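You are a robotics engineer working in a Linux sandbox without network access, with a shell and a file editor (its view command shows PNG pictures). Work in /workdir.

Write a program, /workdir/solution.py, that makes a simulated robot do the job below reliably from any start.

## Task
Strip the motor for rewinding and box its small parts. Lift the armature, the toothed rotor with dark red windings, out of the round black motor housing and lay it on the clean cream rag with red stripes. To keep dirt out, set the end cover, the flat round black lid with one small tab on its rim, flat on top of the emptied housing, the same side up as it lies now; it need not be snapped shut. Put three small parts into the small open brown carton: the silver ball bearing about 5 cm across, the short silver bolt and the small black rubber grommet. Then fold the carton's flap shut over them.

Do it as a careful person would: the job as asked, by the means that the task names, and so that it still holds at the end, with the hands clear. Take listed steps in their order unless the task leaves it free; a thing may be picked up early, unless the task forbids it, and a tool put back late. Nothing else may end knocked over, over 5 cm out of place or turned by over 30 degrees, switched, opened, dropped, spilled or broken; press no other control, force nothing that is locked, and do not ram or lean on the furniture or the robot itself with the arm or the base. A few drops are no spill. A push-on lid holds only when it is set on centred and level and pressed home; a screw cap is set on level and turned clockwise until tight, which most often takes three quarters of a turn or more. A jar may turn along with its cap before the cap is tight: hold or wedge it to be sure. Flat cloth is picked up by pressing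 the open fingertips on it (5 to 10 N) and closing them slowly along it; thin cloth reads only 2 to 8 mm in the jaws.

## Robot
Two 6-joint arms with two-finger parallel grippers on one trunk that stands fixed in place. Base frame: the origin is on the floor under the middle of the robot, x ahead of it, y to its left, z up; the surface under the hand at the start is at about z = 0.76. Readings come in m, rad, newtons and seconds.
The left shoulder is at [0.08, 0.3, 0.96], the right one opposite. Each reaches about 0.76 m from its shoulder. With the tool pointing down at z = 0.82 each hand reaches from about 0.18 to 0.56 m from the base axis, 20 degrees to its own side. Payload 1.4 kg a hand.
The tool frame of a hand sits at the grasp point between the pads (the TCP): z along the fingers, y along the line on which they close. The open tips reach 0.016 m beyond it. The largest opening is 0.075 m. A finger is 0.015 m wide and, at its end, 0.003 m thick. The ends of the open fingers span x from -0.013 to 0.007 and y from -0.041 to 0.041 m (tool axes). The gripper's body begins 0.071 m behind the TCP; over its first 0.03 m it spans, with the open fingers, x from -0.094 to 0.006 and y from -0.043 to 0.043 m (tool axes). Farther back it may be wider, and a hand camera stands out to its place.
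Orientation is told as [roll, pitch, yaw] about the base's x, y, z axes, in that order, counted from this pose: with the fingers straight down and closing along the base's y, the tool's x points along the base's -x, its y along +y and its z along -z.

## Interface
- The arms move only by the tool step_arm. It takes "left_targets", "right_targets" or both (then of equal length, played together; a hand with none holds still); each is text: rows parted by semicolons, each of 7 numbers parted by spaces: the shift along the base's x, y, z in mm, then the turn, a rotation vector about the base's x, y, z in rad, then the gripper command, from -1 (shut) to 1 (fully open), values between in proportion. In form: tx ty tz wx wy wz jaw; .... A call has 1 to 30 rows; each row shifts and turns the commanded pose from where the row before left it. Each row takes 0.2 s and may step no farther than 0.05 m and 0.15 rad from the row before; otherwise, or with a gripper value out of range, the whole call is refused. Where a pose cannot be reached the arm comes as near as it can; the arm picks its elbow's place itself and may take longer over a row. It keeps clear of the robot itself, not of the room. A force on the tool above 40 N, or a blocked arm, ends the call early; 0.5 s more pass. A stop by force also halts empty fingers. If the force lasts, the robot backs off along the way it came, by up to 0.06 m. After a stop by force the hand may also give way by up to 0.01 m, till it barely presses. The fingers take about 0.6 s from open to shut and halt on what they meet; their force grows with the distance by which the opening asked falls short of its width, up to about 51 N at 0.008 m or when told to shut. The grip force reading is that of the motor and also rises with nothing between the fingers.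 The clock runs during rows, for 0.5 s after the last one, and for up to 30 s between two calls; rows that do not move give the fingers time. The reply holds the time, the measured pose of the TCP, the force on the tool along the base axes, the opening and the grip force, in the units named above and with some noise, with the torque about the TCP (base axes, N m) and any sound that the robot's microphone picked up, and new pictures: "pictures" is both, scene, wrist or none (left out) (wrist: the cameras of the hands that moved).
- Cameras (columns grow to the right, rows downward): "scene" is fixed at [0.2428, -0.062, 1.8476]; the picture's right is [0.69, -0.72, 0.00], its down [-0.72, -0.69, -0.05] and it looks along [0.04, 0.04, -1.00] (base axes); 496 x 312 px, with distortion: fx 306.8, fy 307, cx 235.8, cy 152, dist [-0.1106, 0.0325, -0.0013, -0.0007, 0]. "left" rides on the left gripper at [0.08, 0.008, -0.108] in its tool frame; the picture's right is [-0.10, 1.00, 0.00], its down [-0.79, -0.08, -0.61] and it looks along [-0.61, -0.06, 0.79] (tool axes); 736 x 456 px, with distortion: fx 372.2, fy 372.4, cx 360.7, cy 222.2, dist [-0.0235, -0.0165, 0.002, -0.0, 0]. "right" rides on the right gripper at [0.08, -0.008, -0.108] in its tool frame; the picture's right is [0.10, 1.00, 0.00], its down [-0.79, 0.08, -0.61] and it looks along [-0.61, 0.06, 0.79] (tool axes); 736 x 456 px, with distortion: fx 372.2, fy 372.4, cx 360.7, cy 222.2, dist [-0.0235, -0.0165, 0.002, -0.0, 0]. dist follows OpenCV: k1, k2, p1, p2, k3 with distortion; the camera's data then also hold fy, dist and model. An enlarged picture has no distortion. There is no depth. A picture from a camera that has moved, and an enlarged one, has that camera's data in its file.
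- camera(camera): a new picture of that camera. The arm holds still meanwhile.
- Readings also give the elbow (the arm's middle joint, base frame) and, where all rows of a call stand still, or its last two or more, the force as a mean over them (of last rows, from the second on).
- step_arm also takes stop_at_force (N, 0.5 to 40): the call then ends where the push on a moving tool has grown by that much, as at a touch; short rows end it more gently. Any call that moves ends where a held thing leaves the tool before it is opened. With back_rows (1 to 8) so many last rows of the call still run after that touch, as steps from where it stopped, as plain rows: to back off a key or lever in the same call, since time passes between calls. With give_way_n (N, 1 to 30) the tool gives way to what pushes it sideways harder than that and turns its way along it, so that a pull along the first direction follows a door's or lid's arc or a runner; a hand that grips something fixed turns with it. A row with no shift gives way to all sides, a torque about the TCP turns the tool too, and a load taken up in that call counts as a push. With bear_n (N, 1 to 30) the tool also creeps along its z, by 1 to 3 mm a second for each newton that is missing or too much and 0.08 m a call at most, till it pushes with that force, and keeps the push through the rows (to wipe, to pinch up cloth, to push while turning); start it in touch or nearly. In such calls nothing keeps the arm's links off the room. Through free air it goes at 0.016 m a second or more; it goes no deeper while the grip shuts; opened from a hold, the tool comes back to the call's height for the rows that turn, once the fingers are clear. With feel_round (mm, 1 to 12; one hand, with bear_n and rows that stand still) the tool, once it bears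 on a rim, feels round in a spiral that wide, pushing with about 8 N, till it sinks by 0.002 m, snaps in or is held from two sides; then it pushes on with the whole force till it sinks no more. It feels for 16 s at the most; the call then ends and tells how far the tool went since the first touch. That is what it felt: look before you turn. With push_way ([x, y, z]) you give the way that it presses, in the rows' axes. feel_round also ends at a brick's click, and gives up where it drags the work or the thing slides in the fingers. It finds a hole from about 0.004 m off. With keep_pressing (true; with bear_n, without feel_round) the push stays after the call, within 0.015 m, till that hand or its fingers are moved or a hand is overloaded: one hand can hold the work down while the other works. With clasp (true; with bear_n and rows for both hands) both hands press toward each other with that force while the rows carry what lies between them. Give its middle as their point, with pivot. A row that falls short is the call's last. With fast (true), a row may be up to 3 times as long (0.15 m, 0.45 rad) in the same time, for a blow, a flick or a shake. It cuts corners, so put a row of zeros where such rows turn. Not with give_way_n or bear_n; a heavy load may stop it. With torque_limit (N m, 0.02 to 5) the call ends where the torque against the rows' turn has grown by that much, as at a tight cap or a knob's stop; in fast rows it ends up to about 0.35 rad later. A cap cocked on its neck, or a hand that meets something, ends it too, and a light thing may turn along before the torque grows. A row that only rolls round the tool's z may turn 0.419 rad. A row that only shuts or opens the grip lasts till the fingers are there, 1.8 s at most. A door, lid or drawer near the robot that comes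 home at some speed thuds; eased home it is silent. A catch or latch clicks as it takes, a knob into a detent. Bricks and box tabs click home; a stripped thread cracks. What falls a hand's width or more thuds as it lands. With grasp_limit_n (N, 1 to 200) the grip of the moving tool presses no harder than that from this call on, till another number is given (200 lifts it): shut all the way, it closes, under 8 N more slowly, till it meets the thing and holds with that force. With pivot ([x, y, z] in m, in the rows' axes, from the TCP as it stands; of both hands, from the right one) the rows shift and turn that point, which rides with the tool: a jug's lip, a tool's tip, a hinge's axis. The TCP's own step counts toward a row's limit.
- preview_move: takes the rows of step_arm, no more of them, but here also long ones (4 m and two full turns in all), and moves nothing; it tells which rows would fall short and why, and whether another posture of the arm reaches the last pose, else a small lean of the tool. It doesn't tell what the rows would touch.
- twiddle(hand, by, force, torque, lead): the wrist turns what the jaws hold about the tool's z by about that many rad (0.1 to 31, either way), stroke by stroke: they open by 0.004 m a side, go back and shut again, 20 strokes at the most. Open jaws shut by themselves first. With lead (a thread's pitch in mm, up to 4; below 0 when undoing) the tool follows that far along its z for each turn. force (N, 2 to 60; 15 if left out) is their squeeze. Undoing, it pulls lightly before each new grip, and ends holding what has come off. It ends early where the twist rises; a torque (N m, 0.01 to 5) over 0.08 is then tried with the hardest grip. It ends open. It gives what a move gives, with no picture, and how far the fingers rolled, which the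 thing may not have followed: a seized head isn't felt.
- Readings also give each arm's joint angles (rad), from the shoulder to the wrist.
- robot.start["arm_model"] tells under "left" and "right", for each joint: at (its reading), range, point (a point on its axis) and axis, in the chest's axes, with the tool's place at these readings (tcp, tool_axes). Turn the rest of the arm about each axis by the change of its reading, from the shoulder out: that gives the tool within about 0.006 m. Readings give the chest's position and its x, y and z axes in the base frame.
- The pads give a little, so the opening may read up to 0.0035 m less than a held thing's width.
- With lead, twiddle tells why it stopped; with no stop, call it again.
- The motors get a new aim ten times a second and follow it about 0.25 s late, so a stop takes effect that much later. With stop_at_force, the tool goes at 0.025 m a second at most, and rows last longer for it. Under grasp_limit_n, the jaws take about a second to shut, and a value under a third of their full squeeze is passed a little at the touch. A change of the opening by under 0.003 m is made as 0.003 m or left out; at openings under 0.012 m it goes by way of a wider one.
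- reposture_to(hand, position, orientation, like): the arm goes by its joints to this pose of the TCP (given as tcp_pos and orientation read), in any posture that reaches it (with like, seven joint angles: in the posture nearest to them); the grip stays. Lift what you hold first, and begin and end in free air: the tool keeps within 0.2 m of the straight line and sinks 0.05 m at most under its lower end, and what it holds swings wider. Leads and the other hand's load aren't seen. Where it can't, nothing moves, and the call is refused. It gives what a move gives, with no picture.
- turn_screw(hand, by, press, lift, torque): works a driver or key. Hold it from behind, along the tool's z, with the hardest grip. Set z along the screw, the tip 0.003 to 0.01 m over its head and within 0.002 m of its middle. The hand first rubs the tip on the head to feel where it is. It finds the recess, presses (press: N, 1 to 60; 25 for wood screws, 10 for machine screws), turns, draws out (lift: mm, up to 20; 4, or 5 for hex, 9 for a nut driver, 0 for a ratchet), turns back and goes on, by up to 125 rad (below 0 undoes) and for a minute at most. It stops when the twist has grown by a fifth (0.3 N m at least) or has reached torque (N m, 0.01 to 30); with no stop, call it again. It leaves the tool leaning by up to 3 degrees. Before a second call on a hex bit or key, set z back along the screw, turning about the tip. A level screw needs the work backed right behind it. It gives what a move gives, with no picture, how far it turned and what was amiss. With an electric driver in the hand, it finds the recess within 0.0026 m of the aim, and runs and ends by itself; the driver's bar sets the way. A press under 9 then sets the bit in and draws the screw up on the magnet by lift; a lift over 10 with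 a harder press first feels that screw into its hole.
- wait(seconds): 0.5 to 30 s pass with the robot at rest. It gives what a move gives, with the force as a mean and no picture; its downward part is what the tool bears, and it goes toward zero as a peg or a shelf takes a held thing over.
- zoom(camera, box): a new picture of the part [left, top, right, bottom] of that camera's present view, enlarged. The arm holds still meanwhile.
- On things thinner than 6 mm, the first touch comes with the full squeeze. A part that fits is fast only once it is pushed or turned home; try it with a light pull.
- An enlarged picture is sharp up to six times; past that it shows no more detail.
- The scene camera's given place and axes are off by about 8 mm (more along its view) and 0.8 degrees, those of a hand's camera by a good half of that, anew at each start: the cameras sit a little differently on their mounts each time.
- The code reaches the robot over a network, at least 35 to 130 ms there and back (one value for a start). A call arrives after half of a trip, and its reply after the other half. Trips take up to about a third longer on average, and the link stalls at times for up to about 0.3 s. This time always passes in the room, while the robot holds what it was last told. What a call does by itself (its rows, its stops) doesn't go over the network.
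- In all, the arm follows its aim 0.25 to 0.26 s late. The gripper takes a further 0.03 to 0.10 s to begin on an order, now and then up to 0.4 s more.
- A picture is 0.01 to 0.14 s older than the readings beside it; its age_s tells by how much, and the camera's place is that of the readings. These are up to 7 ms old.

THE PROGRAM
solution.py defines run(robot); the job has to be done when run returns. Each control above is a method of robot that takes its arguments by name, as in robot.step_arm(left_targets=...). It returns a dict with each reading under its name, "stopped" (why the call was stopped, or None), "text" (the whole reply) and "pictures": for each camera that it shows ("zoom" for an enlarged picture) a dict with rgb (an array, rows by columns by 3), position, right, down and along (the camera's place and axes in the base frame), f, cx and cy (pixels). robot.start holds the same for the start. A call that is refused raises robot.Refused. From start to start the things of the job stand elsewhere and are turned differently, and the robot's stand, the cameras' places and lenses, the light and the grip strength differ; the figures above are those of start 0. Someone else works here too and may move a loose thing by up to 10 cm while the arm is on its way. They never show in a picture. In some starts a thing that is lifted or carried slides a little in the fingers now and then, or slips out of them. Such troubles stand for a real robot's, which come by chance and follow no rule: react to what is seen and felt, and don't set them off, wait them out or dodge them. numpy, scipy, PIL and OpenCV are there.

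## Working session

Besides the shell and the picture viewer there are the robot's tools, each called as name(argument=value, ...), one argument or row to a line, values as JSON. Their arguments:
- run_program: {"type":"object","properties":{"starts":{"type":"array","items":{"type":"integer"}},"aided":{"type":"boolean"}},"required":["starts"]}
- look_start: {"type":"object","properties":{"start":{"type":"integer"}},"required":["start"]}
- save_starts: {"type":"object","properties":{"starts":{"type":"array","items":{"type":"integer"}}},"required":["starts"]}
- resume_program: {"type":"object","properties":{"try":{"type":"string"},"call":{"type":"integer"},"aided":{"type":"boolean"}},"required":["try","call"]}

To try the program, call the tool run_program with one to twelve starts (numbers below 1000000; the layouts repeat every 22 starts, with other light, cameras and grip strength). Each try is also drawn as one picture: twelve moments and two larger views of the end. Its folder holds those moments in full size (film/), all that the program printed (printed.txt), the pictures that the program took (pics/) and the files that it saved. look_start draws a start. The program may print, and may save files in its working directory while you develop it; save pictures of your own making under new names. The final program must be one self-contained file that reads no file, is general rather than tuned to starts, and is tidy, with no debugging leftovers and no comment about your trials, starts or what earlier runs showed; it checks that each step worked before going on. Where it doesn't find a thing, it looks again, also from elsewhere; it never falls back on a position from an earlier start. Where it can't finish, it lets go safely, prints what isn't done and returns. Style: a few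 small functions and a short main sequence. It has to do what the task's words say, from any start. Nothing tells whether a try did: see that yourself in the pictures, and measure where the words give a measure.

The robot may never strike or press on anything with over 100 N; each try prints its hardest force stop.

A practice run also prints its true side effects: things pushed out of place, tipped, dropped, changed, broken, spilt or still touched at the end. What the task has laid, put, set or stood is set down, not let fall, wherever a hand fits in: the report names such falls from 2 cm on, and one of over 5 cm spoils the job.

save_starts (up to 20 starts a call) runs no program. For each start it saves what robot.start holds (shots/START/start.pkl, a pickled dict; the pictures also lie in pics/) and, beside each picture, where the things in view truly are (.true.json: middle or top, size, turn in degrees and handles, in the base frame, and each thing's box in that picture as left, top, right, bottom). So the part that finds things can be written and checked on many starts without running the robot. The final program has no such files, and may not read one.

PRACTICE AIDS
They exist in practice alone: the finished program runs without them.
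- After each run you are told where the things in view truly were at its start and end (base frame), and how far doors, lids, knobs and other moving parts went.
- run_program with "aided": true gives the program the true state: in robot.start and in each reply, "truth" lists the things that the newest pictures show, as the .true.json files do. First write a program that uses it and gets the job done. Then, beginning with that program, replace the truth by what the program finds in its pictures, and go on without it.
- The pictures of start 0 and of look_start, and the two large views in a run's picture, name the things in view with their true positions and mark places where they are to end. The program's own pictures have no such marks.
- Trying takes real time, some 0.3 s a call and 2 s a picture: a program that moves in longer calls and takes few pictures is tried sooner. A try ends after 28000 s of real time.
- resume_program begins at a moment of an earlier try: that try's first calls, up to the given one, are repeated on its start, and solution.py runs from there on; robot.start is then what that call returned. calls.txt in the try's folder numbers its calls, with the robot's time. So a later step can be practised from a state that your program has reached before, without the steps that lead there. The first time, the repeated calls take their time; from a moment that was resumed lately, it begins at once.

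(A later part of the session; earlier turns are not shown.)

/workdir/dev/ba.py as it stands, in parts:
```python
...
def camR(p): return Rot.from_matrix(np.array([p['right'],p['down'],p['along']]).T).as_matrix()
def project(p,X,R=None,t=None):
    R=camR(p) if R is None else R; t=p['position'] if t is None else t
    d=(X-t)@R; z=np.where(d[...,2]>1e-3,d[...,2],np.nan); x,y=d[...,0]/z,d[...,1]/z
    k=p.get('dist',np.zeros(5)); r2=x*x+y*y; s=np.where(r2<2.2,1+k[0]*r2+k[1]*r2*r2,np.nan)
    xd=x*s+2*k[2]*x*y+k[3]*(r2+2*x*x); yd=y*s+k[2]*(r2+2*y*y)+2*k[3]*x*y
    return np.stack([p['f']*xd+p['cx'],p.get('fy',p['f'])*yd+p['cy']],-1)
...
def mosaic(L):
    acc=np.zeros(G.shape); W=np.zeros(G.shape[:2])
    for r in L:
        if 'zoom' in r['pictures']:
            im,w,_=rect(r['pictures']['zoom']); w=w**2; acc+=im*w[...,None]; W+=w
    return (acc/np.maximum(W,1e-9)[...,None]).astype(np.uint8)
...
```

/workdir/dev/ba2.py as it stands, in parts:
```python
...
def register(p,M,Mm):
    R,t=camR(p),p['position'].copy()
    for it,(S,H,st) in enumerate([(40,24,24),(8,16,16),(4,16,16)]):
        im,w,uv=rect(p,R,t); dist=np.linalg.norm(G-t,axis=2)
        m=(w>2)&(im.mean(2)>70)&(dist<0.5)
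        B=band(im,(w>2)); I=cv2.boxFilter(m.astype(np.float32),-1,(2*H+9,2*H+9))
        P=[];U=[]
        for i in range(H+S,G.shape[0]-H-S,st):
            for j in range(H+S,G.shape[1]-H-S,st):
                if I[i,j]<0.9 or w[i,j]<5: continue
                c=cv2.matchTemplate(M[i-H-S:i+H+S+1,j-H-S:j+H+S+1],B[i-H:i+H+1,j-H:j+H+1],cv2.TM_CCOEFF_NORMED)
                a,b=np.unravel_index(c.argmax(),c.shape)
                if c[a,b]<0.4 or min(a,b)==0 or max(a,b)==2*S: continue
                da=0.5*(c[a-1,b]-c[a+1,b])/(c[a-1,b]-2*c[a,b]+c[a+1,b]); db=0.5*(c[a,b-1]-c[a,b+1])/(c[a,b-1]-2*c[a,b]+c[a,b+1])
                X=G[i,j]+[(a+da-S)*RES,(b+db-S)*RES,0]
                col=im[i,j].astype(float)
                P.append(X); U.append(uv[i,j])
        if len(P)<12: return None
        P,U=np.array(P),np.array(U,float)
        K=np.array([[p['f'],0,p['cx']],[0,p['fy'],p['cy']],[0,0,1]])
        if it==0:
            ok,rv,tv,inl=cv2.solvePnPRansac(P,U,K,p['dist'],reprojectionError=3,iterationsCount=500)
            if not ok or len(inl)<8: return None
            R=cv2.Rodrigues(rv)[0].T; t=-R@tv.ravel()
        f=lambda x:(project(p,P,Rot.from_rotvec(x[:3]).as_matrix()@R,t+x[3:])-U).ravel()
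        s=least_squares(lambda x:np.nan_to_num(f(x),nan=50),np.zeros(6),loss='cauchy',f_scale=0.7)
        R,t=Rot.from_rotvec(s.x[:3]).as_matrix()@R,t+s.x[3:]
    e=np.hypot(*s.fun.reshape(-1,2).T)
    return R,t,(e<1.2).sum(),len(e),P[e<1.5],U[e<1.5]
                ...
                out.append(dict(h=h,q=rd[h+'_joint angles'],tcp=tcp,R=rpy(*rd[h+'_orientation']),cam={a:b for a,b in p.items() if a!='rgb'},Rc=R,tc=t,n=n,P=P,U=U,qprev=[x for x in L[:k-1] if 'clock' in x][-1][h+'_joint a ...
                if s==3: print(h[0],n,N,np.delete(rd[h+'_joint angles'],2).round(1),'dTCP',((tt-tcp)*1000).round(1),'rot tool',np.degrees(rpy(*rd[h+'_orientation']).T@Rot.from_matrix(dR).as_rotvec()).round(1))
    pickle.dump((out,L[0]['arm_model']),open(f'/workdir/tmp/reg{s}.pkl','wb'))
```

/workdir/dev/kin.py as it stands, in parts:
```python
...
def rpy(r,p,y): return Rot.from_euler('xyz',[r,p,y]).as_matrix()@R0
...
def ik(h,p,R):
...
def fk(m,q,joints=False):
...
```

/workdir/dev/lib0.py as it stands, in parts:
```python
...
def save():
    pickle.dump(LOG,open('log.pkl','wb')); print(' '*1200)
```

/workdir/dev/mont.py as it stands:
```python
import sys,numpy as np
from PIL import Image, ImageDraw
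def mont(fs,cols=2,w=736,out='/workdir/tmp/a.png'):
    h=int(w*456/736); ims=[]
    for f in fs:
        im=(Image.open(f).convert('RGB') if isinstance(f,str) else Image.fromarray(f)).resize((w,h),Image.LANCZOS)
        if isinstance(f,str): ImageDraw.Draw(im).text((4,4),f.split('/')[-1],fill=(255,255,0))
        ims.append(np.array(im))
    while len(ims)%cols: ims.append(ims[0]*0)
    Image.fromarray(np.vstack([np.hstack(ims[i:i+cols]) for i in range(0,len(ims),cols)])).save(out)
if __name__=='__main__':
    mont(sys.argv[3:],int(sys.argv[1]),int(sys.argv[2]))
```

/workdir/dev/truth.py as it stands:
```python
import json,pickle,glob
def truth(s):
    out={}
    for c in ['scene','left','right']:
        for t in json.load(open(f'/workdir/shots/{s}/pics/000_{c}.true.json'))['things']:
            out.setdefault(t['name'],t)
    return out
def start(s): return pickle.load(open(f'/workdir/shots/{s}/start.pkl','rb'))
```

```bash
cd /workdir/dev; python3 - <<'E'
s=open('ba2.py').read()
a=s.index("            ok,rv,tv,inl"); b=s.index("        f=lambda")
s=s[:a]+"""            Hh,inl=cv2.findHomography(P[:,:2]*1000,cv2.undistortPoints(U[:,None],K,p['dist'],P=K)[:,0],cv2.RANSAC,3)
            if Hh is None or inl.sum()<10: return None
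            P,U=P[inl.ravel()>0],U[inl.ravel()>0]
"""+s[b:]
s=s.replace("loss='cauchy',f_scale=0.7","loss='cauchy' if it else 'linear',f_scale=0.7").replace("if s==3: print","if 0: print")
open('ba2.py','w').write(s)
E
python3 ba2.py; cat > fit.py <<'E'
from ba import *
from scipy.optimize import least_squares
for s in (3,6,8):
    D,am=pickle.load(open(f'/workdir/tmp/reg{s}.pkl','rb'))
    for h in ('left','right'):
        E=[d for d in D if d['h']==h and d['n']>60]
        def res(x,mode,show=False):
            out=[]
            for d in E:
                q=np.array(d['q']); P0,R0_,J=fk(am[h],q,True)
                # gravity torque proxies
                masses=[(0.5*(J[1][0]+J[2][0]),1.4,1),(0.5*(J[2][0]+J[3][0]),1.0,2),(J[4][0],0.45,3),(P0+R0_@[-0.044,0,-0.12],0.7,5),(d['cam']['position'],0.08,5)]
                tau=np.array([sum(np.cross(c-J[j][0],[0,0,-9.8*m])@J[j][1] for c,m,k in masses if k>=j) for j in range(6)])
                dq=x[:6].copy()
                if mode>=1: dq+=x[18:24]*tau/np.array([1,10,10,1,1,1])
                if mode>=2: dq+=x[24:30]*np.sign(np.delete(q-d['qprev'],2))
                if mode>=3: dq+=x[30:36]*np.tanh(tau/0.1)
                P1,R1=fk(am[h],q+np.insert(dq,2,0))
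                Rc=R1@Rot.from_rotvec(x[6:9]).as_matrix()@R0_.T@camR(d['cam'])
                tc=P1+R1@(R0_.T@(d['cam']['position']-P0)+x[9:12])
                Rw=Rot.from_rotvec(x[12:15]).as_matrix(); c0=np.array([0.4,0,0.76])
                Rc=Rw@Rc; tc=Rw@(tc-c0)+c0+x[15:18]
                dR=d['Rc']@Rc.T; tt=d['tc']+d['Rc']@Rc.T@(Rw@(P1-c0)+c0+x[15:18]-tc)-(Rw@(P1-c0)+c0+x[15:18])
                out.append(np.r_[tt*1000,np.degrees(Rot.from_matrix(dR).as_rotvec())*3])
            out=np.array(out)
            if show: return out
            return np.r_[out.ravel(),x[:6]/0.05,x[6:9]/0.008,x[9:12]/0.003,x[12:15]/0.01,x[15:18]/0.012,x[18:]/0.03]
        o=res(np.zeros(36),0,True); print(s,h,len(E),'raw mean',o.mean(0)/[1,1,1,3,3,3],'sd',o.std(0)/[1,1,1,3,3,3])
        for mode in range(4):
            r=least_squares(res,np.zeros(36),args=(mode,),loss='soft_l1'); o=res(r.x,mode,True)
            print('  mode',mode,'sd',(o.std(0)/[1,1,1,3,3,3]).round(2),'off',np.degrees(r.x[:6]).round(1),'cam',np.degrees(r.x[6:9]).round(1),(r.x[9:12]*1000).round(1),np.degrees(r.x[18:18+6*mode]).round(1) if mode==3 else '')
E
python3 fit.py
```

```text
3 left 24 raw mean [-1.356 -5.409 -5.174 -0.259  2.363 -0.678] sd [3.085 6.021 1.766 0.909 0.477 0.283]
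  mode 0 sd [0.64 1.16 1.2  0.16 0.22 0.14] off [-0.4 -0.5  0.4  2.8 -1.4 -0.4] cam [0.5 0.2 0.2] [ 2.4 -5.2 -1.2] 
  mode 1 sd [0.61 0.98 1.01 0.15 0.16 0.15] off [-0.3 -1.6  0.5  2.8 -1.2 -0.4] cam [0.4 0.2 0.2] [ 2.4 -5.3  0.1] 
  mode 2 sd [0.5  0.58 1.   0.14 0.16 0.08] off [-0.3 -1.2  0.5  2.8 -1.3 -0.5] cam [0.4 0.2 0.1] [ 2.2 -4.9 -0.4] 
  mode 3 sd [0.5  0.58 1.   0.13 0.16 0.08] off [-0.3 -0.9  0.4  2.4 -1.2 -0.4] cam [0.4 0.2 0.1] [ 2.3 -4.8  0.3] [-0.   0.8 -0.1  0.4  0.   0.  -0.1 -0.1 -0.1 -0.1 -0.1 -0.1 -0.  -0.3  0.1  0.3  0.4  0.1]
3 right 24 raw mean [ 10.537   3.098 -11.78   -3.24   -0.138   3.487] sd [2.739 4.233 1.164 0.455 0.885 0.376]
  mode 0 sd [0.8  1.36 1.19 0.13 0.18 0.15] off [ 0.3 -0.1 -1.2  4.1  2.  -3.5] cam [-0.4 -0.7 -0.1] [-6.4  2.1  3.3] 
  mode 1 sd [0.81 0.93 0.76 0.14 0.16 0.14] off [ 0.4 -2.4 -0.3  4.5  2.2 -3.3] cam [-0.3 -0.5 -0.1] [-7.   2.2  5.4] 
  mode 2 sd [0.62 0.61 0.58 0.12 0.14 0.06] off [ 0.4 -1.9 -0.1  3.8  2.1 -3.4] cam [-0.3 -0.5 -0.1] [-6.9  2.2  6.3] 
  mode 3 sd [0.54 0.62 0.57 0.13 0.13 0.06] off [ 0.4 -1.4 -0.   2.9  2.1 -3.4] cam [-0.3 -0.4 -0.1] [-6.5  2.3  7.4] [ 0.   1.5 -1.2  0.2  0.   0.  -0.2 -0.1 -0.1 -0.1 -0.  -0.   0.  -0.5 -0.   0.8  0.4  0. ]
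6 left 24 raw mean [ 7.715  6.222 -4.993 -0.216  1.484  1.711] sd [1.815 3.143 0.797 0.758 0.517 0.232]
  mode 0 sd [0.63 0.93 0.39 0.12 0.23 0.16] off [-0.3  0.4  0.7  0.7 -0.4  1.8] cam [ 0.2  0.5 -0. ] [-4.4 -0.2  3.1] 
  mode 1 sd [0.61 0.93 0.39 0.11 0.19 0.16] off [-0.3 -0.1  0.7  0.8 -0.4  1.8] cam [ 0.2  0.5 -0. ] [-4.7 -0.2  2.5] 
  mode 2 sd [0.62 0.57 0.37 0.12 0.22 0.09] off [-0.3  0.2  0.5  0.8 -0.3  1.8] cam [ 0.2  0.5 -0. ] [-4.8 -0.1  1.9] 
  mode 3 sd [0.62 0.56 0.37 0.12 0.21 0.09] off [-0.3  0.2  0.4  0.6 -0.3  1.8] cam [ 0.2  0.5 -0. ] [-4.7 -0.   2.3] [ 0.   0.4  0.1 -0.2  0.   0.  -0.1  0.   0.   0.   0.  -0.   0.   0.1  0.1  0.1  0.2  0. ]
6 right 24 raw mean [10.349 -4.166 -9.859 -1.606  3.971 -0.383] sd [3.709 5.014 1.739 1.377 0.578 0.16 ]
  mode 0 sd [1.12 0.98 0.83 0.17 0.21 0.15] off [-0.6  0.3 -0.3  5.5 -1.1 -0.1] cam [ 0.4 -0.3  0. ] [-5.1 -0.6  1.7] 
  mode 1 sd [1.12 0.76 0.6  0.11 0.13 0.15] off [-0.5 -1.4 -0.1  5.8 -0.9 -0. ] cam [ 0.6 -0.2  0. ] [-5.3 -0.6  4.6] 
  mode 2 sd [0.7  0.44 0.54 0.12 0.14 0.1 ] off [-0.5 -0.9 -0.5  5.5 -1.  -0. ] cam [ 0.6 -0.1  0. ] [-5.4 -0.5  4.7] 
  mode 3 sd [0.7  0.43 0.54 0.11 0.12 0.1 ] off [-0.5 -0.7 -0.2  4.4 -1.  -0.1] cam [ 0.6 -0.1  0. ] [-5.1 -0.5  5.7] [ 0.   1.  -0.1  0.8  0.  -0.  -0.2 -0.   0.   0.1  0.  -0.   0.  -0.2 -0.1  0.9  0.4 -0. ]
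8 left 24 raw mean [-1.23  -3.556  4.952 -0.701 -1.288  1.654] sd [1.177 2.534 1.072 0.682 0.407 0.171]
  mode 0 sd [0.63 0.81 0.53 0.15 0.31 0.13] off [-0.1 -0.2  0.5 -2.2 -0.4  1.6] cam [-0.2  0.5  0. ] [ 0.7 -0.8 -3.1] 
  mode 1 sd [0.64 0.79 0.45 0.14 0.2  0.13] off [-0.1 -1.1  0.7 -2.1 -0.4  1.7] cam [-0.2  0.5  0. ] [ 0.8 -0.9 -2.1] 
  mode 2 sd [0.63 0.47 0.46 0.15 0.21 0.07] off [-0.1 -0.7  0.6 -2.3 -0.4  1.6] cam [-0.2  0.6 -0. ] [ 0.8 -0.7 -2.1] 
  mode 3 sd [0.63 0.46 0.46 0.13 0.21 0.07] off [-0.1 -0.6  0.5 -2.2 -0.3  1.6] cam [-0.2  0.5 -0. ] [ 1.  -0.6 -1.2] [ 0.   0.7 -0.2  0.5  0.   0.  -0.1 -0.  -0.   0.  -0.  -0.1 -0.  -0.2  0.2 -0.1  0.5  0. ]
8 right 24 raw mean [ 5.059 -9.605  1.995 -2.486  0.574  2.855] sd [5.245 2.947 1.342 0.535 0.662 0.243]
  mode 0 sd [0.56 0.75 0.65 0.14 0.18 0.13] off [ 0.4  0.6  0.5  1.4  0.9 -2.7] cam [-0.1 -0.2  0.1] [-0.1 -7.  -4. ] 
  mode 1 sd [0.58 0.63 0.55 0.11 0.09 0.13] off [ 0.5 -0.8  0.8  1.6  1.  -2.6] cam [ 0.  -0.1  0.1] [-0.1 -6.9 -1.1] 
  mode 2 sd [0.48 0.38 0.44 0.12 0.1  0.1 ] off [ 0.4 -0.5  0.6  1.5  0.9 -2.7] cam [ 0.  -0.1  0.1] [-0.2 -6.8 -0.9] 
  mode 3 sd [0.47 0.37 0.43 0.11 0.1  0.1 ] off [ 0.4 -0.4  0.5  0.8  0.9 -2.7] cam [ 0.  -0.   0.1] [ 0.  -6.8 -0.5] [ 0.   0.9 -0.4  0.5  0.   0.  -0.1 -0.1 -0.  -0.  -0.  -0.   0.  -0.1  0.2  0.5  0.5  0.1]
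```

```bash
cd /workdir/dev; cat > fr.py <<'E'
from ba import *
import re
# commanded poses replayed from the same random sequence are in printed.txt (position) -> use err
for s in (3,6,8):
    rows=[]
    for l in open(f'/workdir/runs/008_start{s}/printed.txt'):
        m=re.match(r'(\w+) t \S+ cmd \[(.*?)\] err \[(.*?)\] \[(.*?)\] F \[(.*?)\] .* q \[(.*?)\]',l)
        if m: rows.append((m[1],*[np.array(m[i].replace(',',' ').split(),float) for i in range(2,7)]))
    am=pickle.load(open(f'/workdir/tmp/reg{s}.pkl','rb'))[1]
    for h in ('left','right'):
        A=[];prev=None
        for hh,c,e,w,F,q in rows:
            if hh!=h: continue
            P,R=fk(am[h],q); Rc=Rot.from_rotvec(-np.radians(w)).as_matrix()@R
            d=ik(h,P-e/1000,Rc)-ik(h,P,R); q=np.delete(q,2)
            if prev is not None: A.append(np.r_[d,q-prev])
            prev=q
        A=np.array(A); t=''
        for j in range(6):
            up,dn=A[A[:,6+j]>0.04,j]*1000,A[A[:,6+j]<-0.04,j]*1000
            t+=f' J{j}: {up.mean():5.1f}({up.std():.1f}) {dn.mean():5.1f}({dn.std():.1f})'
        print(s,h[0],t)
E
python3 fr.py; cd ..; python3 - <<'E'
import sys; sys.path.insert(0,'dev')
from truth import *
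from ba import *
for s in range(0,40,5):
    d=start(s)
    for h in ('left','right'):
        p=d['pictures'][h]; R=rpy(*d[h+'_orientation']); 
        print(s,h[0],R.T@(p['position']-d[h+'_tcp_pos'])*1000,R.T@p['along'],p['f'],p['cx'],p['cy'],p['dist'][:2],p['rgb'].shape, end='')
        print(d['pictures']['scene']['f'],d['pictures']['scene']['rgb'].shape)
from mont import mont
mont([start(s)['pictures'][h]['rgb'] for s in (1,2,3,8,14,18) for h in ('left','right')],4,460)
E
```

```text
3 l  J0:   2.3(6.6)  -1.8(5.8) J1:  19.6(6.1)  -1.4(10.3) J2:  -4.4(12.4) -20.1(9.9) J3:   8.9(8.7)   0.9(7.7) J4:   4.5(5.1)  -0.4(3.6) J5:   2.1(6.5)  -7.6(5.0)
3 r  J0:   2.5(3.0)  -6.1(3.5) J1:   1.3(8.2) -17.0(9.7) J2:  13.8(9.2)   5.7(15.6) J3:  -1.4(7.1)  -6.3(7.8) J4:   3.9(2.3)  -4.5(2.3) J5:  -0.7(4.2)  -8.1(3.8)
6 l  J0:   2.8(4.1)  -2.3(4.0) J1:  16.4(7.3)  -3.7(7.8) J2:   1.2(10.9) -15.4(12.2) J3:   7.2(9.5)  -2.8(7.1) J4:   4.9(2.9)  -2.0(3.8) J5:   5.2(5.0)  -7.8(4.0)
6 r  J0:   2.1(3.4)  -5.4(4.7) J1:   1.5(11.1) -12.9(9.7) J2:   6.4(13.0)   8.7(20.3) J3:  -0.8(10.5)  -7.7(8.4) J4:   3.9(2.0)  -5.1(1.7) J5:   0.1(4.1)  -9.6(4.2)
8 l  J0:   0.1(3.8)  -3.2(5.6) J1:  15.1(6.8)  -6.3(5.8) J2:   1.3(9.4) -14.1(9.7) J3:   4.5(6.2)  -1.5(5.8) J4:   4.0(5.2)  -4.6(4.7) J5:   3.7(5.6)  -9.9(4.3)
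8 r  J0:   1.8(3.5)  -3.9(4.3) J1:   0.8(7.6) -16.7(9.8) J2:  11.3(14.2)   9.0(13.9) J3:  -1.4(6.2)  -6.7(7.0) J4:   3.4(3.0)  -7.1(2.8) J5:   1.7(2.5)  -8.3(2.2)
0 l [  80.579    7.551 -107.098] [-0.608 -0.06   0.791] 372.2 360.7 222.2 [-0.024 -0.017] (456, 736, 3)306.8 (312, 496, 3)
0 r [  79.832   -7.934 -108.09 ] [-0.609  0.059  0.791] 372.2 360.7 222.2 [-0.024 -0.017] (456, 736, 3)306.8 (312, 496, 3)
5 l [  79.461    8.513 -107.426] [-0.608 -0.06   0.792] 372.2 360.7 222.2 [-0.024 -0.017] (456, 736, 3)351.5 (312, 496, 3)
5 r [  79.921   -7.727 -108.166] [-0.609  0.059  0.791] 372.2 360.7 222.2 [-0.024 -0.017] (456, 736, 3)351.5 (312, 496, 3)
10 l [  79.169    8.138 -106.983] [-0.609 -0.06   0.791] 372.2 360.7 222.2 [-0.024 -0.017] (456, 736, 3)371.3 (312, 496, 3)
10 r [  79.551   -7.743 -108.435] [-0.608  0.06   0.791] 372.2 360.7 222.2 [-0.024 -0.017] (456, 736, 3)371.3 (312, 496, 3)
15 l [  79.641    7.229 -106.891] [-0.609 -0.06   0.791] 372.2 360.7 222.2 [-0.024 -0.017] (456, 736, 3)396.0 (312, 496, 3)
15 r [  79.641   -8.126 -108.633] [-0.608  0.06   0.791] 372.2 360.7 222.2 [-0.024 -0.017] (456, 736, 3)396.0 (312, 496, 3)
20 l [  79.893    7.249 -107.302] [-0.61  -0.059  0.79 ] 372.2 360.7 222.2 [-0.024 -0.017] (456, 736, 3)312.7 (312, 496, 3)
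20 r [  79.882   -8.001 -108.362] [-0.61   0.062  0.79 ] 372.2 360.7 222.2 [-0.024 -0.017] (456, 736, 3)312.7 (312, 496, 3)
25 l [  80.255    6.753 -106.714] [-0.609 -0.06   0.791] 372.2 360.7 222.2 [-0.024 -0.017] (456, 736, 3)379.4 (312, 496, 3)
25 r [  79.817   -8.138 -108.766] [-0.609  0.06   0.791] 372.2 360.7 222.2 [-0.024 -0.017] (456, 736, 3)379.4 (312, 496, 3)
30 l [  80.055    8.291 -107.162] [-0.61 -0.06  0.79] 372.2 360.7 222.2 [-0.024 -0.017] (456, 736, 3)329.2 (312, 496, 3)
30 r [  79.782   -7.54  -108.42 ] [-0.609  0.059  0.791] 372.2 360.7 222.2 [-0.024 -0.017] (456, 736, 3)329.2 (312, 496, 3)
35 l [  79.38     8.334 -106.798] [-0.608 -0.06   0.791] 372.2 360.7 222.2 [-0.024 -0.017] (456, 736, 3)396.0 (312, 496, 3)
35 r [  79.658   -7.777 -108.534] [-0.608  0.06   0.791] 372.2 360.7 222.2 [-0.024 -0.017] (456, 736, 3)396.0 (312, 496, 3)
```

View /workdir/tmp/a.png

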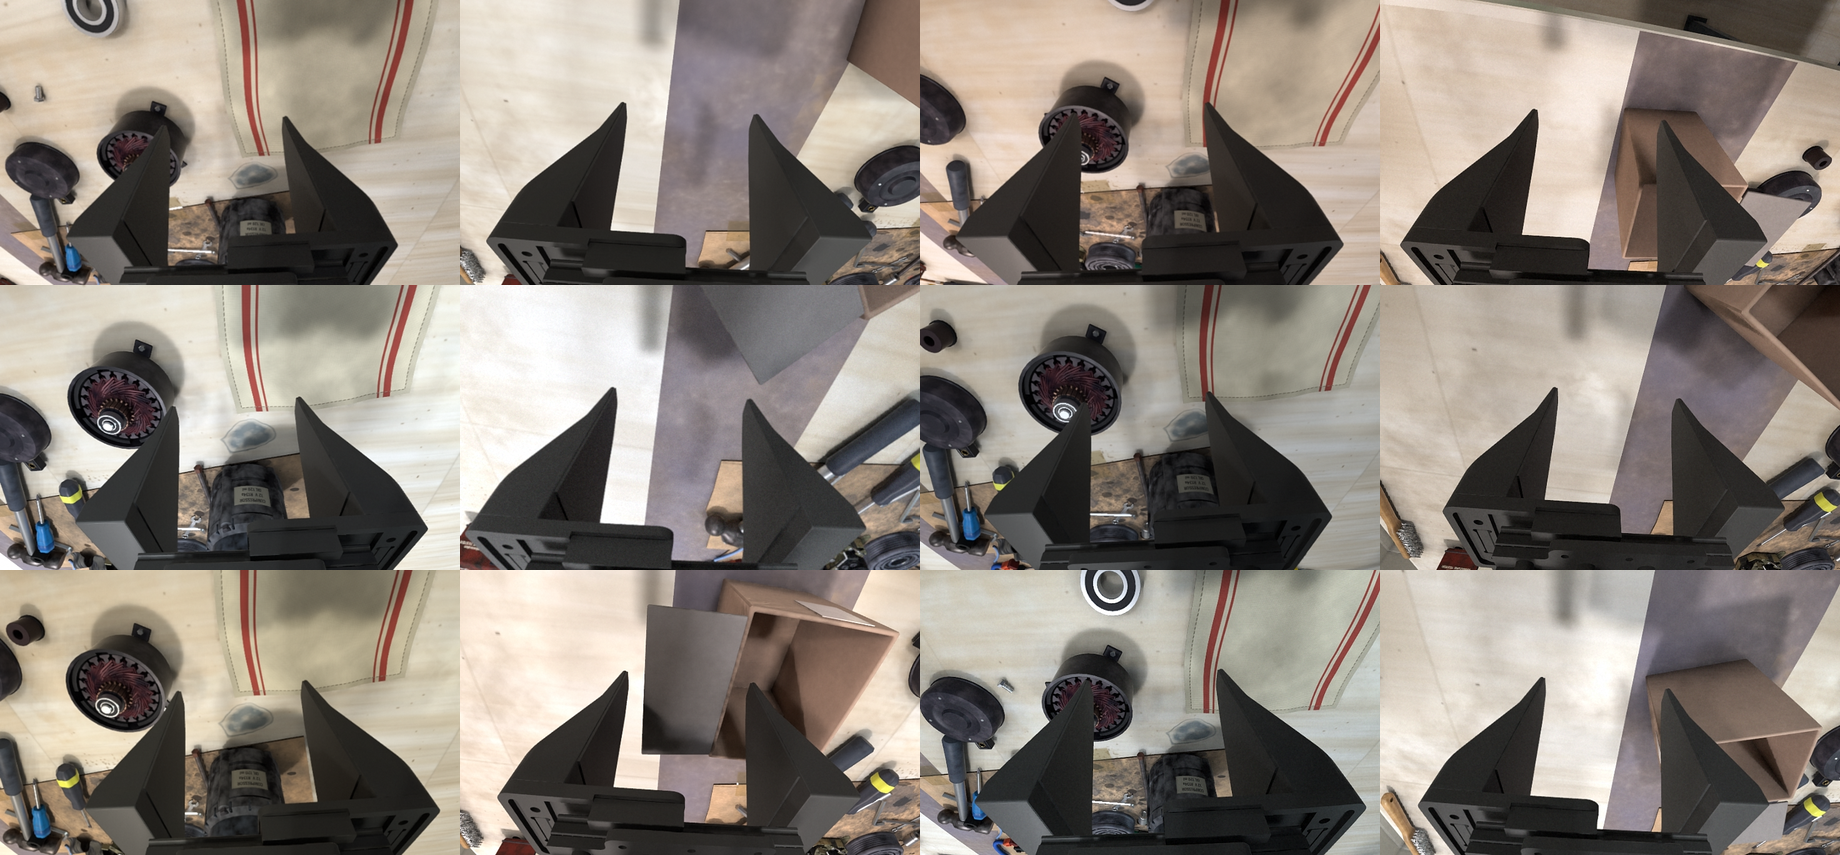

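```bash
cd /workdir/dev; cat > tips.py <<'E'
from ba import *
from truth import *
def apex(gray,u,v,w=34):
    u,v=int(u),int(v); win=gray[v-w:v+w,u-w:u+w].astype(np.float32); k=4
    big=cv2.resize(win,None,fx=k,fy=k,interpolation=cv2.INTER_CUBIC)
    lo,hi=np.percentile(win,4),np.percentile(win,60)
    n,lab,st,_=cv2.connectedComponentsWithStats((big<(lo+hi)/2).astype(np.uint8))
    if n<2: return None
    i=1+st[1:,4].argmax(); ys,xs=np.nonzero(lab==i); top=ys.min()
    if top==0 or n>2: return None
    sel=ys<top+3*k
    return np.array([(xs[sel].mean()+.5)/k-.5+u-w,(top)/k-.5+v-w])
A={'left':[],'right':[]}
for s in range(40):
    d=start(s)
    for h in A:
        p=d['pictures'][h]; R=rpy(*d[h+'_orientation']); P=np.array(d[h+'_tcp_pos'])
        for sg in (-1,1):
            uv=project(p,P+R@[0.006,0.039*sg,0.015]); a=apex(p['rgb'].mean(2),*uv)
            A[h].append(a-uv if a is not None else [np.nan]*2)
for h in A:
    a=np.array(A[h]).reshape(-1,4); print(h,np.isfinite(a).sum(0),np.nanmean(a,0),np.nanmedian(a,0),np.nanstd(a,0))
print([start(s)['right_tcp_pos'][2] for s in range(22)])
print([start(s)['left_tcp_pos'][2] for s in range(22)])
E
python3 tips.py
```

```text
left [1 1 4 4] [10.154 -3.964  6.963  6.225] [10.154 -3.964  3.569  6.714] [ 0.     0.    11.168  5.243]
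right [38 38 29 29] [-1.604 -0.8    0.733  0.135] [-1.353 -1.255  2.064 -1.357] [10.077  5.768  8.447  6.355]
[0.8864, 0.8844, 0.8846, 0.8766, 0.8846, 0.8845, 0.8842, 0.8844, 0.8846, 0.8843, 0.8845, 0.8855, 0.8844, 0.8847, 0.8862, 0.8843, 0.888, 0.8843, 0.8847, 0.8852, 0.8844, 0.8843]
[0.886, 0.8846, 0.8889, 0.8846, 0.8852, 0.8855, 0.8842, 0.8851, 0.8858, 0.8852, 0.8852, 0.8871, 0.8849, 0.8855, 0.8876, 0.8847, 0.8902, 0.8853, 0.8925, 0.8866, 0.8901, 0.885]
```

```bash
cd /workdir; mkdir -p src; cat > src/a_geometry.py <<'E'
"""Strip the motor and box its small parts."""
import cv2
import numpy as np
from scipy.optimize import least_squares
from scipy.spatial.transform import Rotation

TABLE = 0.76
UP = np.array([0.0, 0.0, 1.0])
SIDES = {"left": 1, "right": -1}


class Trouble(Exception):
    """A step did not work out."""


# ---------------------------------------------------------------- geometry

def turn(vector):
    return cv2.Rodrigues(np.asarray(vector, float))[0]


def turn_between(a, b):
    return Rotation.from_matrix(b[:3, :3] @ a[:3, :3].T).as_rotvec()


def frame(rotation=np.eye(3), position=(0, 0, 0)):
    pose = np.eye(4)
    pose[:3, :3], pose[:3, 3] = rotation, position
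    return pose


def apply(pose, points):
    return np.asarray(points) @ pose[:3, :3].T + pose[:3, 3]


def shifted(pose, shift):
    return frame(pose[:3, :3], pose[:3, 3] + shift)


def at_height(pose, z):
    return shifted(pose, UP * (z - pose[2, 3]))


def heading(angle):
    return np.array([np.cos(angle), np.sin(angle), 0.0])


def attitude(yaw, tilt=0.0, bank=0.0):
    """Fingers down, camera opposite to yaw; tilt swings the tips toward yaw, bank to its left."""
    return turn([0, 0, yaw]) @ turn([0, -tilt, 0]) @ turn([bank, 0, 0]) @ np.diag([-1.0, 1, -1])


# Joints: swivel, shoulder, elbow, wrist pitch, wrist yaw, roll.
UPPER, FORE, FORE_BEND, WRIST, OUTSET = 0.264, 0.2522, 0.2396, 0.074, 0.02
WRIST_TO_TCP = np.array([0.044, 0.0, 0.1665])
JOINT_LOW = np.array([-2.4, -1.3, 0.55, -1.4, -1.4, -1.98])
JOINT_HIGH = np.array([2.4, 1.95, 2.85, 1.43, 1.4, 1.98])


def arm_base(side):
    return np.array([0.06, 0.3 * SIDES[side], 0.96])


def tool_pose(side, joints):
    swivel, shoulder, elbow, pitch, yaw, roll = joints
    angles = np.array([shoulder, shoulder + elbow - FORE_BEND, shoulder + elbow + pitch])
    links = np.array([UPPER, FORE, WRIST])
    plane = turn([0, 0, swivel])
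    wrist = arm_base(side) + plane @ [OUTSET + links @ np.sin(angles), 0, links @ np.cos(angles)]
    rotation = plane @ turn([0, angles[2], 0]) @ turn([-yaw, 0, 0]) @ turn([0, 0, roll])
    return frame(rotation, wrist + rotation @ WRIST_TO_TCP)


def joints_for(side, pose):
    """Joint angles for a tool pose; the elbow comes out stretched where it is too far."""
    wrist = pose[:3, 3] - pose[:3, :3] @ WRIST_TO_TCP - arm_base(side)
    swivel = np.arctan2(wrist[1], wrist[0])
    local = turn([0, 0, -swivel]) @ pose[:3, :3]
    total = np.arctan2(local[0, 2], local[2, 2]) % (2 * np.pi)
    out = np.hypot(*wrist[:2]) - OUTSET - WRIST * np.sin(total)
    rise = wrist[2] - WRIST * np.cos(total)
    bend = np.arccos(np.clip((out ** 2 + rise ** 2 - UPPER ** 2 - FORE ** 2) / (2 * UPPER * FORE), -1, 1))
    shoulder = np.arctan2(out, rise) - np.arctan2(FORE * np.sin(bend), UPPER + FORE * np.cos(bend))
    elbow = bend + FORE_BEND
    across = np.array([np.cos(total), 0, -np.sin(total)]) @ local
    return np.array([swivel, shoulder, elbow, total - shoulder - elbow,
                     np.arcsin(np.clip(local[1, 2], -1, 1)), np.arctan2(-across[1], across[0])])


def gravity_levers(joints):
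    """Rough share of its greatest gravity load that each joint bears."""
    _, shoulder, elbow, pitch, yaw, _ = joints
    total = shoulder + elbow + pitch
    hand = np.sin(total) * np.cos(yaw)
    fore = 0.75 * np.sin(shoulder + elbow - FORE_BEND) + 0.25 * hand
    return np.array([0, 0.6 * np.sin(shoulder) + 0.5 * fore, fore, hand, np.sin(yaw), 0])


# ---------------------------------------------------------------- pictures

class View:
    """A picture with the pose of its camera."""

    def __init__(self, picture):
        self.rgb = picture["rgb"]
        axes = np.column_stack([picture["right"], picture["down"], picture["along"]])
        self.given = frame(Rotation.from_matrix(axes).as_matrix(), picture["position"])
        self.pose = self.given
        self.lens = np.array([[picture["f"], 0, picture["cx"]],
                              [0, picture.get("fy", picture["f"]), picture["cy"]], [0, 0, 1]])
        self.dist = np.array(picture.get("dist", np.zeros(5)), float)
        self.free = np.ones(self.rgb.shape[:2], np.uint8)

    def project(self, points):
        local = (np.asarray(points) - self.pose[:3, 3]) @ self.pose[:3, :3]
        depth = np.maximum(local[..., 2], 1e-4)
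        x, y = local[..., 0] / depth, local[..., 1] / depth
        k1, k2, p1, p2, _ = self.dist
        r2 = np.minimum(x * x + y * y, 2.0)
        scale = 1 + k1 * r2 + k2 * r2 * r2
        u = x * scale + 2 * p1 * x * y * (r2 < 2) + p2 * (r2 + 2 * x * x) * (r2 < 2)
        v = y * scale + 2 * p2 * x * y * (r2 < 2) + p1 * (r2 + 2 * y * y) * (r2 < 2)
        return np.stack([u, v], -1) * np.diag(self.lens)[:2] + self.lens[:2, 2]

    def rays(self, pixels):
        """Unit rays in the camera's own axes."""
        flat = cv2.undistortPoints(np.asarray(pixels, float).reshape(-1, 1, 2), self.lens, self.dist)[:, 0]
        rays = np.column_stack([flat, np.ones(len(flat))])
        return rays / np.linalg.norm(rays, axis=1, keepdims=True)

    def sample(self, points):
        """Colours at a 2-D array of points, and each one's weight (0 where it is not in sight)."""
        u, v = np.moveaxis(self.project(points).clip(-9, 9999).astype(np.float32), -1, 0)
        rows, columns = self.free.shape
        inset = np.minimum(np.minimum(u, columns - 1 - u), np.minimum(v, rows - 1 - v)).clip(0)
        colours = cv2.remap(self.rgb.astype(np.float32), u, v, cv2.INTER_LINEAR)
        return colours, inset * cv2.remap(self.free, u, v, cv2.INTER_NEAREST)


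class Mosaic:
    """Enlarged parts of the scene camera's view, read like one picture."""

    def __init__(self, views):
        self.views = views
        self.pose = views[0].pose

    def sample(self, points):
        colours, weights = np.zeros(points.shape, np.float32), np.zeros(points.shape[:2], np.float32)
        for view in self.views:
            colour, weight = view.sample(points)
            colours += colour * weight[..., None]
            weights += weight
        return colours / np.maximum(weights, 1e-6)[..., None], weights


def grid(centre, half, z, step):
    """Level lattice of points; rows run along x and columns along y."""
    half = np.broadcast_to(half, 2)
    x, y = (centre[i] + step * np.arange(-round(half[i] / step), round(half[i] / step) + 1) for i in (0, 1))
    return np.stack(np.broadcast_arrays(x[:, None], y[None], z), -1)


def blur(image, sigma):
    return cv2.GaussianBlur(image.astype(np.float32), (0, 0), sigma)


def peak(scores):
    """Best score and its place, to a fraction of a cell (None at the border)."""
    i, j = np.unravel_index(scores.argmax(), scores.shape)
    if not (0 < i < scores.shape[0] - 1 and 0 < j < scores.shape[1] - 1):
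        return scores[i, j], None
    lines = scores[i - 1:i + 2, j], scores[i, j - 1:j + 2]
    return scores[i, j], np.array([i, j]) + [0.5 * (a - c) / min(a - 2 * b + c, -1e-9) for a, b, c in lines]

E
cat > src/b_calibration.py <<'E'

# ---------------------------------------------------------------- calibration

BENCH_MIDDLE, BENCH_HALF = np.array([0.5, 0.05, TABLE]), np.array([0.34, 0.62])
FINGERTIPS = np.array([[0.006, -0.039, 0.015], [0.006, 0.039, 0.015]])


class Calibration:
    """What is truly off in the scene camera's pose and in each arm's joints and camera mount."""

    SPREAD = np.concatenate([[0.01] * 3, [0.008] * 3] + 2 * [
        [0.008, 0.012, 0.012, 0.05, 0.03, 0.04], [0.015] * 6, [0.005] * 3, [0.004] * 3])

    def __init__(self):
        self.values = np.zeros(len(self.SPREAD))

    def part(self, side):
        return self.values[6:24] if side == "left" else self.values[24:]

    def scene(self, given):
        return frame(turn(self.values[:3]) @ given[:3, :3], given[:3, 3] + self.values[3:6])

    def joint_error(self, side, joints):
        return self.part(side)[:6] + self.part(side)[6:12] * gravity_levers(joints)

    def tool(self, side, read):
        joints = joints_for(side, read)
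        return tool_pose(side, joints + self.joint_error(side, joints))

    def mount(self, side, read, given):
        """The hand camera's pose in the tool frame."""
        nominal, error = np.linalg.inv(read) @ given, self.part(side)[12:]
        return frame(turn(error[:3]) @ nominal[:3, :3], nominal[:3, 3] + error[3:])

    def place(self, view):
        view.pose = self.tool(view.side, view.read) @ self.mount(view.side, view.read, view.given)
        return view

    def misfit(self, scene, views, tips):
        """Millimetres by which the sight lines to matched table spots and to the fingertips miss."""
        eye, parts = self.scene(scene), []
        for view in views:
            pose = self.place(view).pose
            a, b = view.scene_rays @ eye[:3, :3].T, view.own_rays @ pose[:3, :3].T
            spots = eye[:3, 3] + a * ((TABLE - eye[2, 3]) / a[:, 2:])
            gap = pose[:3, 3] + b * ((TABLE - pose[2, 3]) / b[:, 2:]) - spots
            drift = (a / a[:, 2:] - b / b[:, 2:])[:, :2]
            drift /= np.linalg.norm(drift, axis=1, keepdims=True) + 1e-6
            weight = -b[:, 2]
            parts.append((gap[:, 0] * drift[:, 1] - gap[:, 1] * drift[:, 0]) * weight)
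            parts.append(((gap[:, :2] * drift).sum(1) * weight ** 2)[view.bare])
        for side, (view, rays) in tips.items():
            local = apply(np.linalg.inv(self.mount(side, view.read, view.given)), FINGERTIPS)
            parts.append(np.tile((local - rays / rays[:, 2:] * local[:, 2:])[:, :2].ravel(), 20))
        return 1000 * np.concatenate(parts)

    def fit(self, scene, views, tips, tolerance):
        def residuals(scaled):
            self.values = scaled * self.SPREAD
            misfit = self.misfit(scene, views, tips) / tolerance
            return np.concatenate([np.sign(misfit) * np.sqrt(np.log1p(misfit ** 2)), 2 * scaled])
        self.values = least_squares(residuals, self.values / self.SPREAD, max_nfev=25, ftol=1e-4).x * self.SPREAD
        return np.median(np.abs(self.misfit(scene, views, tips)))


def grain(colours, weights):
    """Fine texture, freed of shading and contrast."""
    gray = np.log(colours.mean(2) + 8)
    band = blur(gray, 1) - blur(gray, 4)
    return band / (np.sqrt(blur(band ** 2, 5)) + 0.008) * cv2.erode((weights > 0).astype(np.uint8), np.ones((7, 7)))


def match_table(view, mosaic, chart, reach):
    """Pair spots of a hand picture with the same spots on the scene camera's chart of the table."""
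    points, chart_colours, chart_grain = chart
    step = points[1, 0, 0] - points[0, 0, 0]
    half, search = 16, int(reach / step)
    colours, weights = view.sample(points)
    weights = weights * (np.linalg.norm(points - view.pose[:3, 3], axis=2) < 0.5)
    texture, edge = grain(colours, weights), half + search
    seen = cv2.blur(((weights > 0) & (colours.mean(2) > 50)).astype(np.float32), (2 * half + 7,) * 2) > 0.93
    padded, own, found = np.pad(chart_grain, edge), [], []
    for i, j in np.argwhere(seen[half:-half:14, half:-half:14]) * 14 + half:
        scores = cv2.matchTemplate(padded[i:i + 2 * edge + 1, j:j + 2 * edge + 1],
                                   texture[i - half:i + half + 1, j - half:j + half + 1], cv2.TM_CCOEFF_NORMED)
        score, place = peak(scores)
        if place is not None and score > 0.35:
            own.append((i, j))
            found.append(points[i, j] + np.append((place - search) * step, 0))
    if len(own) < 12:
        return False
    own, found = tuple(np.transpose(own)), np.array(found)
    agree = cv2.findHomography(points[own][:, :2] / step, found[:, :2] / step, cv2.RANSAC, 3.0)[1].ravel() > 0
    for name, pose, spots in (("own_rays", view.pose, points[own]), ("scene_rays", mosaic.pose, found)):
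        rays = (spots[agree] - pose[:3, 3]) @ pose[:3, :3]
        setattr(view, name, rays / np.linalg.norm(rays, axis=1, keepdims=True))
    view.bare = chart_colours[own][agree]
    return agree.sum() >= max(12, 0.25 * len(agree))


def table_chart(mosaic, step):
    """Points of the table, which of them are bare wood or paint, and their texture."""
    points = grid(BENCH_MIDDLE, BENCH_HALF, TABLE, step)
    colours, weights = mosaic.sample(points)
    tint = blur(colours, 0.003 / step) / wood_colour(colours, weights) + 1e-3
    bare = (tint.min(2) > 0.7) & (tint[..., 0] / tint[..., 2] < 1.2)
    return points, blur(bare, 0.01 / step) > 0.9, grain(colours, weights)


def wood_colour(colours, weights):
    seen = colours[weights > 0]
    low, high = np.percentile(seen.sum(1), [60, 90])
    return np.median(seen[(seen.sum(1) >= low) & (seen.sum(1) <= high)], 0)


def hand_outline(views):
    """The hand is what stays dark in all its camera's pictures."""
    bright = np.percentile([view.rgb.mean(2) for view in views], 85, axis=0)
    return bright, bright < 0.5 * np.median(bright[:bright.shape[0] // 3])


def fingertip_rays(view, bright):
    pixels = []
    for u, v in view.project(apply(view.given @ np.linalg.inv(np.linalg.inv(view.read) @ view.given), FINGERTIPS)):
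        left, top = int(u) - 40, int(v) - 40
        window = cv2.resize(bright[top:top + 80, left:left + 80].astype(np.float32), None, fx=4, fy=4)
        dark = (window < np.percentile(window, [2, 60]).mean()).astype(np.uint8)
        _, labels, stats, _ = cv2.connectedComponentsWithStats(dark)
        rows, columns = np.nonzero(labels == 1 + stats[1:, cv2.CC_STAT_AREA].argmax())
        pixels.append((np.array([columns[rows < rows.min() + 12].mean() + 0.5, rows.min()]) / 4 - 0.5) + [left, top])
    return view.rays(pixels)

E
python3 - <<'E'
import re
s=open('/workdir/src/b_calibration.py').read()
s=s.replace("view.project(apply(view.given @ np.linalg.inv(np.linalg.inv(view.read) @ view.given), FINGERTIPS))","view.project(apply(view.read, FINGERTIPS))")
open('/workdir/src/b_calibration.py','w').write(s)
E
cat > dev/tc.py <<'E'
import pickle,time,sys
exec(open('/workdir/src/a_geometry.py').read()+open('/workdir/src/b_calibration.py').read())
np.set_printoptions(precision=2,suppress=True,linewidth=180)
from PIL import Image
def rd(r,h): return frame(Rotation.from_euler('xyz',r[h+'_orientation']).as_matrix()@np.diag([-1.,1,-1]),r[h+'_tcp_pos'])
q=np.array([.3,.2,1.5,.7,.4,-1.]); assert np.allclose(joints_for('left',tool_pose('left',q)),q)
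out=[]
for s in (3,6,8):
  L=pickle.load(open(f'/workdir/runs/008_start{s}/log.pkl','rb')); res=[]
  for sub in range(3):
    mo=Mosaic([View(r['pictures']['zoom']) for r in L if 'zoom' in r['pictures']]); V=[]; tips={}
    for h in SIDES:
        W=[]
        for k,r in enumerate(L[1:],1):
            if h in r['pictures']:
                v=View(r['pictures'][h]); v.side=h; v.read=rd(L[k-1],h); W.append(v)
        if sub==0: print('mount sd',np.std([(np.linalg.inv(v.read)@v.given)[:3,3] for v in W],0)*1000)
        W=W[sub::3]; b,m=hand_outline(W); tips[h]=(W[0],fingertip_rays(W[0],b))
        for v in W: v.free=1-cv2.dilate(m.astype(np.uint8),np.ones((5,5)))
        V+=W
    c=Calibration(); t=time.time(); g=mo.views[0].given
    for step,reach,tol in ((0.002,0.07,8),(0.001,0.006,0.7)):
        ch=table_chart(mo,step); ok=[v for v in V if match_table(v,mo,ch,reach)]; t1=time.time()
        if tol>1: c.fit(g,ok,tips,40)
        e=c.fit(g,ok,tips,tol if tol<1 else 2)
        for v in mo.views: v.pose=mo.pose=c.scene(g)
        for v in V: c.place(v)
    print(s,len(ok),'n',sum(len(v.bare) for v in ok),'bare',sum(v.bare.sum() for v in ok),'med %.2f'%e,'t %.1f'%(time.time()-t),'scene',np.degrees(c.values[:3]),c.values[3:6]*1000,'mounts',c.values[21:24]*1000,c.values[39:]*1000)
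    res.append([c.tool(h,frame(attitude(y,t),[x,yy*SIDES[h],.78]))[:3,3]*1000 for h in SIDES for x,yy,y,t in ((.3,.2,0,0),(.5,0,0,.5),(.35,.1,1,.3))])
  print(np.std(res,0).ravel())
  col,w=mo.sample(ch[0]); im=col.astype(np.uint8); im[ch[1],1]//=2
  for v in ok:
      a=v.scene_rays@mo.pose[:3,:3].T; X=mo.pose[:3,3]+a*((TABLE-mo.pose[2,3])/a[:,2:])
      for x in X: cv2.circle(im,(int((x[1]-ch[0][0,0,1])*1000),int((x[0]-ch[0][0,0,0])*1000)),2,(0,255,0),-1)
  out.append(im[::-1,::-1])
out.append(cv2.resize(np.dstack([b]*3).astype(np.uint8)*(~m)[...,None],out[0].shape[1::-1]))
Image.fromarray(np.vstack([np.hstack(out[:2]),np.hstack(out[2:])])).resize((1600,880),Image.LANCZOS).save('/workdir/tmp/a.png')
E
python3 dev/tc.py
```

```text
mount sd [0.44 0.46 0.22]
mount sd [0.17 0.19 0.17]
3 16 n 6222 bare 3100 med 0.32 t 9.4 scene [-0.45  0.77 -0.36] [-9.1   3.13 26.27] mounts [ 1.59 -5.96  0.31] [-3.16  4.85  4.27]
3 16 n 5811 bare 3584 med 0.31 t 10.5 scene [-0.54  0.51 -0.13] [-12.23   6.1   23.71] mounts [ 4.48 -7.54 -3.81] [-0.08  6.18  2.48]
3 16 n 5498 bare 2888 med 0.32 t 9.0 scene [-0.5   0.73 -0.04] [-9.2   4.3  28.19] mounts [ 4.6  -6.06 -1.77] [-6.84  1.92  7.58]
[1.57 1.91 1.77 2.22 3.03 1.43 0.83 2.67 2.08 1.22 0.62 2.18 1.33 0.9  3.8  1.69 0.62 2.69]
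mount sd [0.48 0.22 0.22]
mount sd [0.24 0.2  0.19]
6 16 n 5526 bare 3510 med 0.33 t 9.3 scene [-0.79  0.59 -1.29] [-5.19  3.85 -1.75] mounts [-5.03  0.85  8.33] [-4.59 -0.38  5.39]
6 16 n 5542 bare 3703 med 0.28 t 9.1 scene [-0.77  0.47 -1.22] [-7.56  3.89 -4.52] mounts [-2.57 -0.54  3.16] [-4.07 -0.66  6.29]
6 15 n 5175 bare 3222 med 0.37 t 9.6 scene [-1.05  0.51 -0.88] [-7.79  9.32 -0.63] mounts [-1.75  1.15  9.16] [-5.69 -1.05  7.28]
[1.14 0.51 1.72 2.17 1.43 1.85 1.38 1.49 1.93 1.04 0.86 0.99 1.87 0.7  3.47 0.87 1.04 1.26]
mount sd [0.42 0.37 0.19]
mount sd [0.18 0.17 0.11]
8 16 n 5590 bare 2910 med 0.32 t 9.0 scene [-0.47  0.63 -1.92] [17.78  2.04  0.42] mounts [ 0.07 -1.62 -1.93] [ 1.79 -6.55 -0.61]
8 16 n 6046 bare 3448 med 0.31 t 8.8 scene [-0.06  0.44 -2.03] [13.85 -7.77  2.67] mounts [ 1.34 -2.04 -6.08] [ 0.49 -7.2  -2.54]
8 16 n 5622 bare 2896 med 0.39 t 8.2 scene [-0.41  0.2  -1.43] [6.12 1.76 3.92] mounts [ 2.01 -1.23 -4.22] [-0.84 -7.58 -4.26]
[1.3  0.67 0.98 1.95 1.06 1.06 1.47 1.05 1.03 1.41 0.88 1.03 1.47 0.46 2.46 0.5  1.34 1.37]
```

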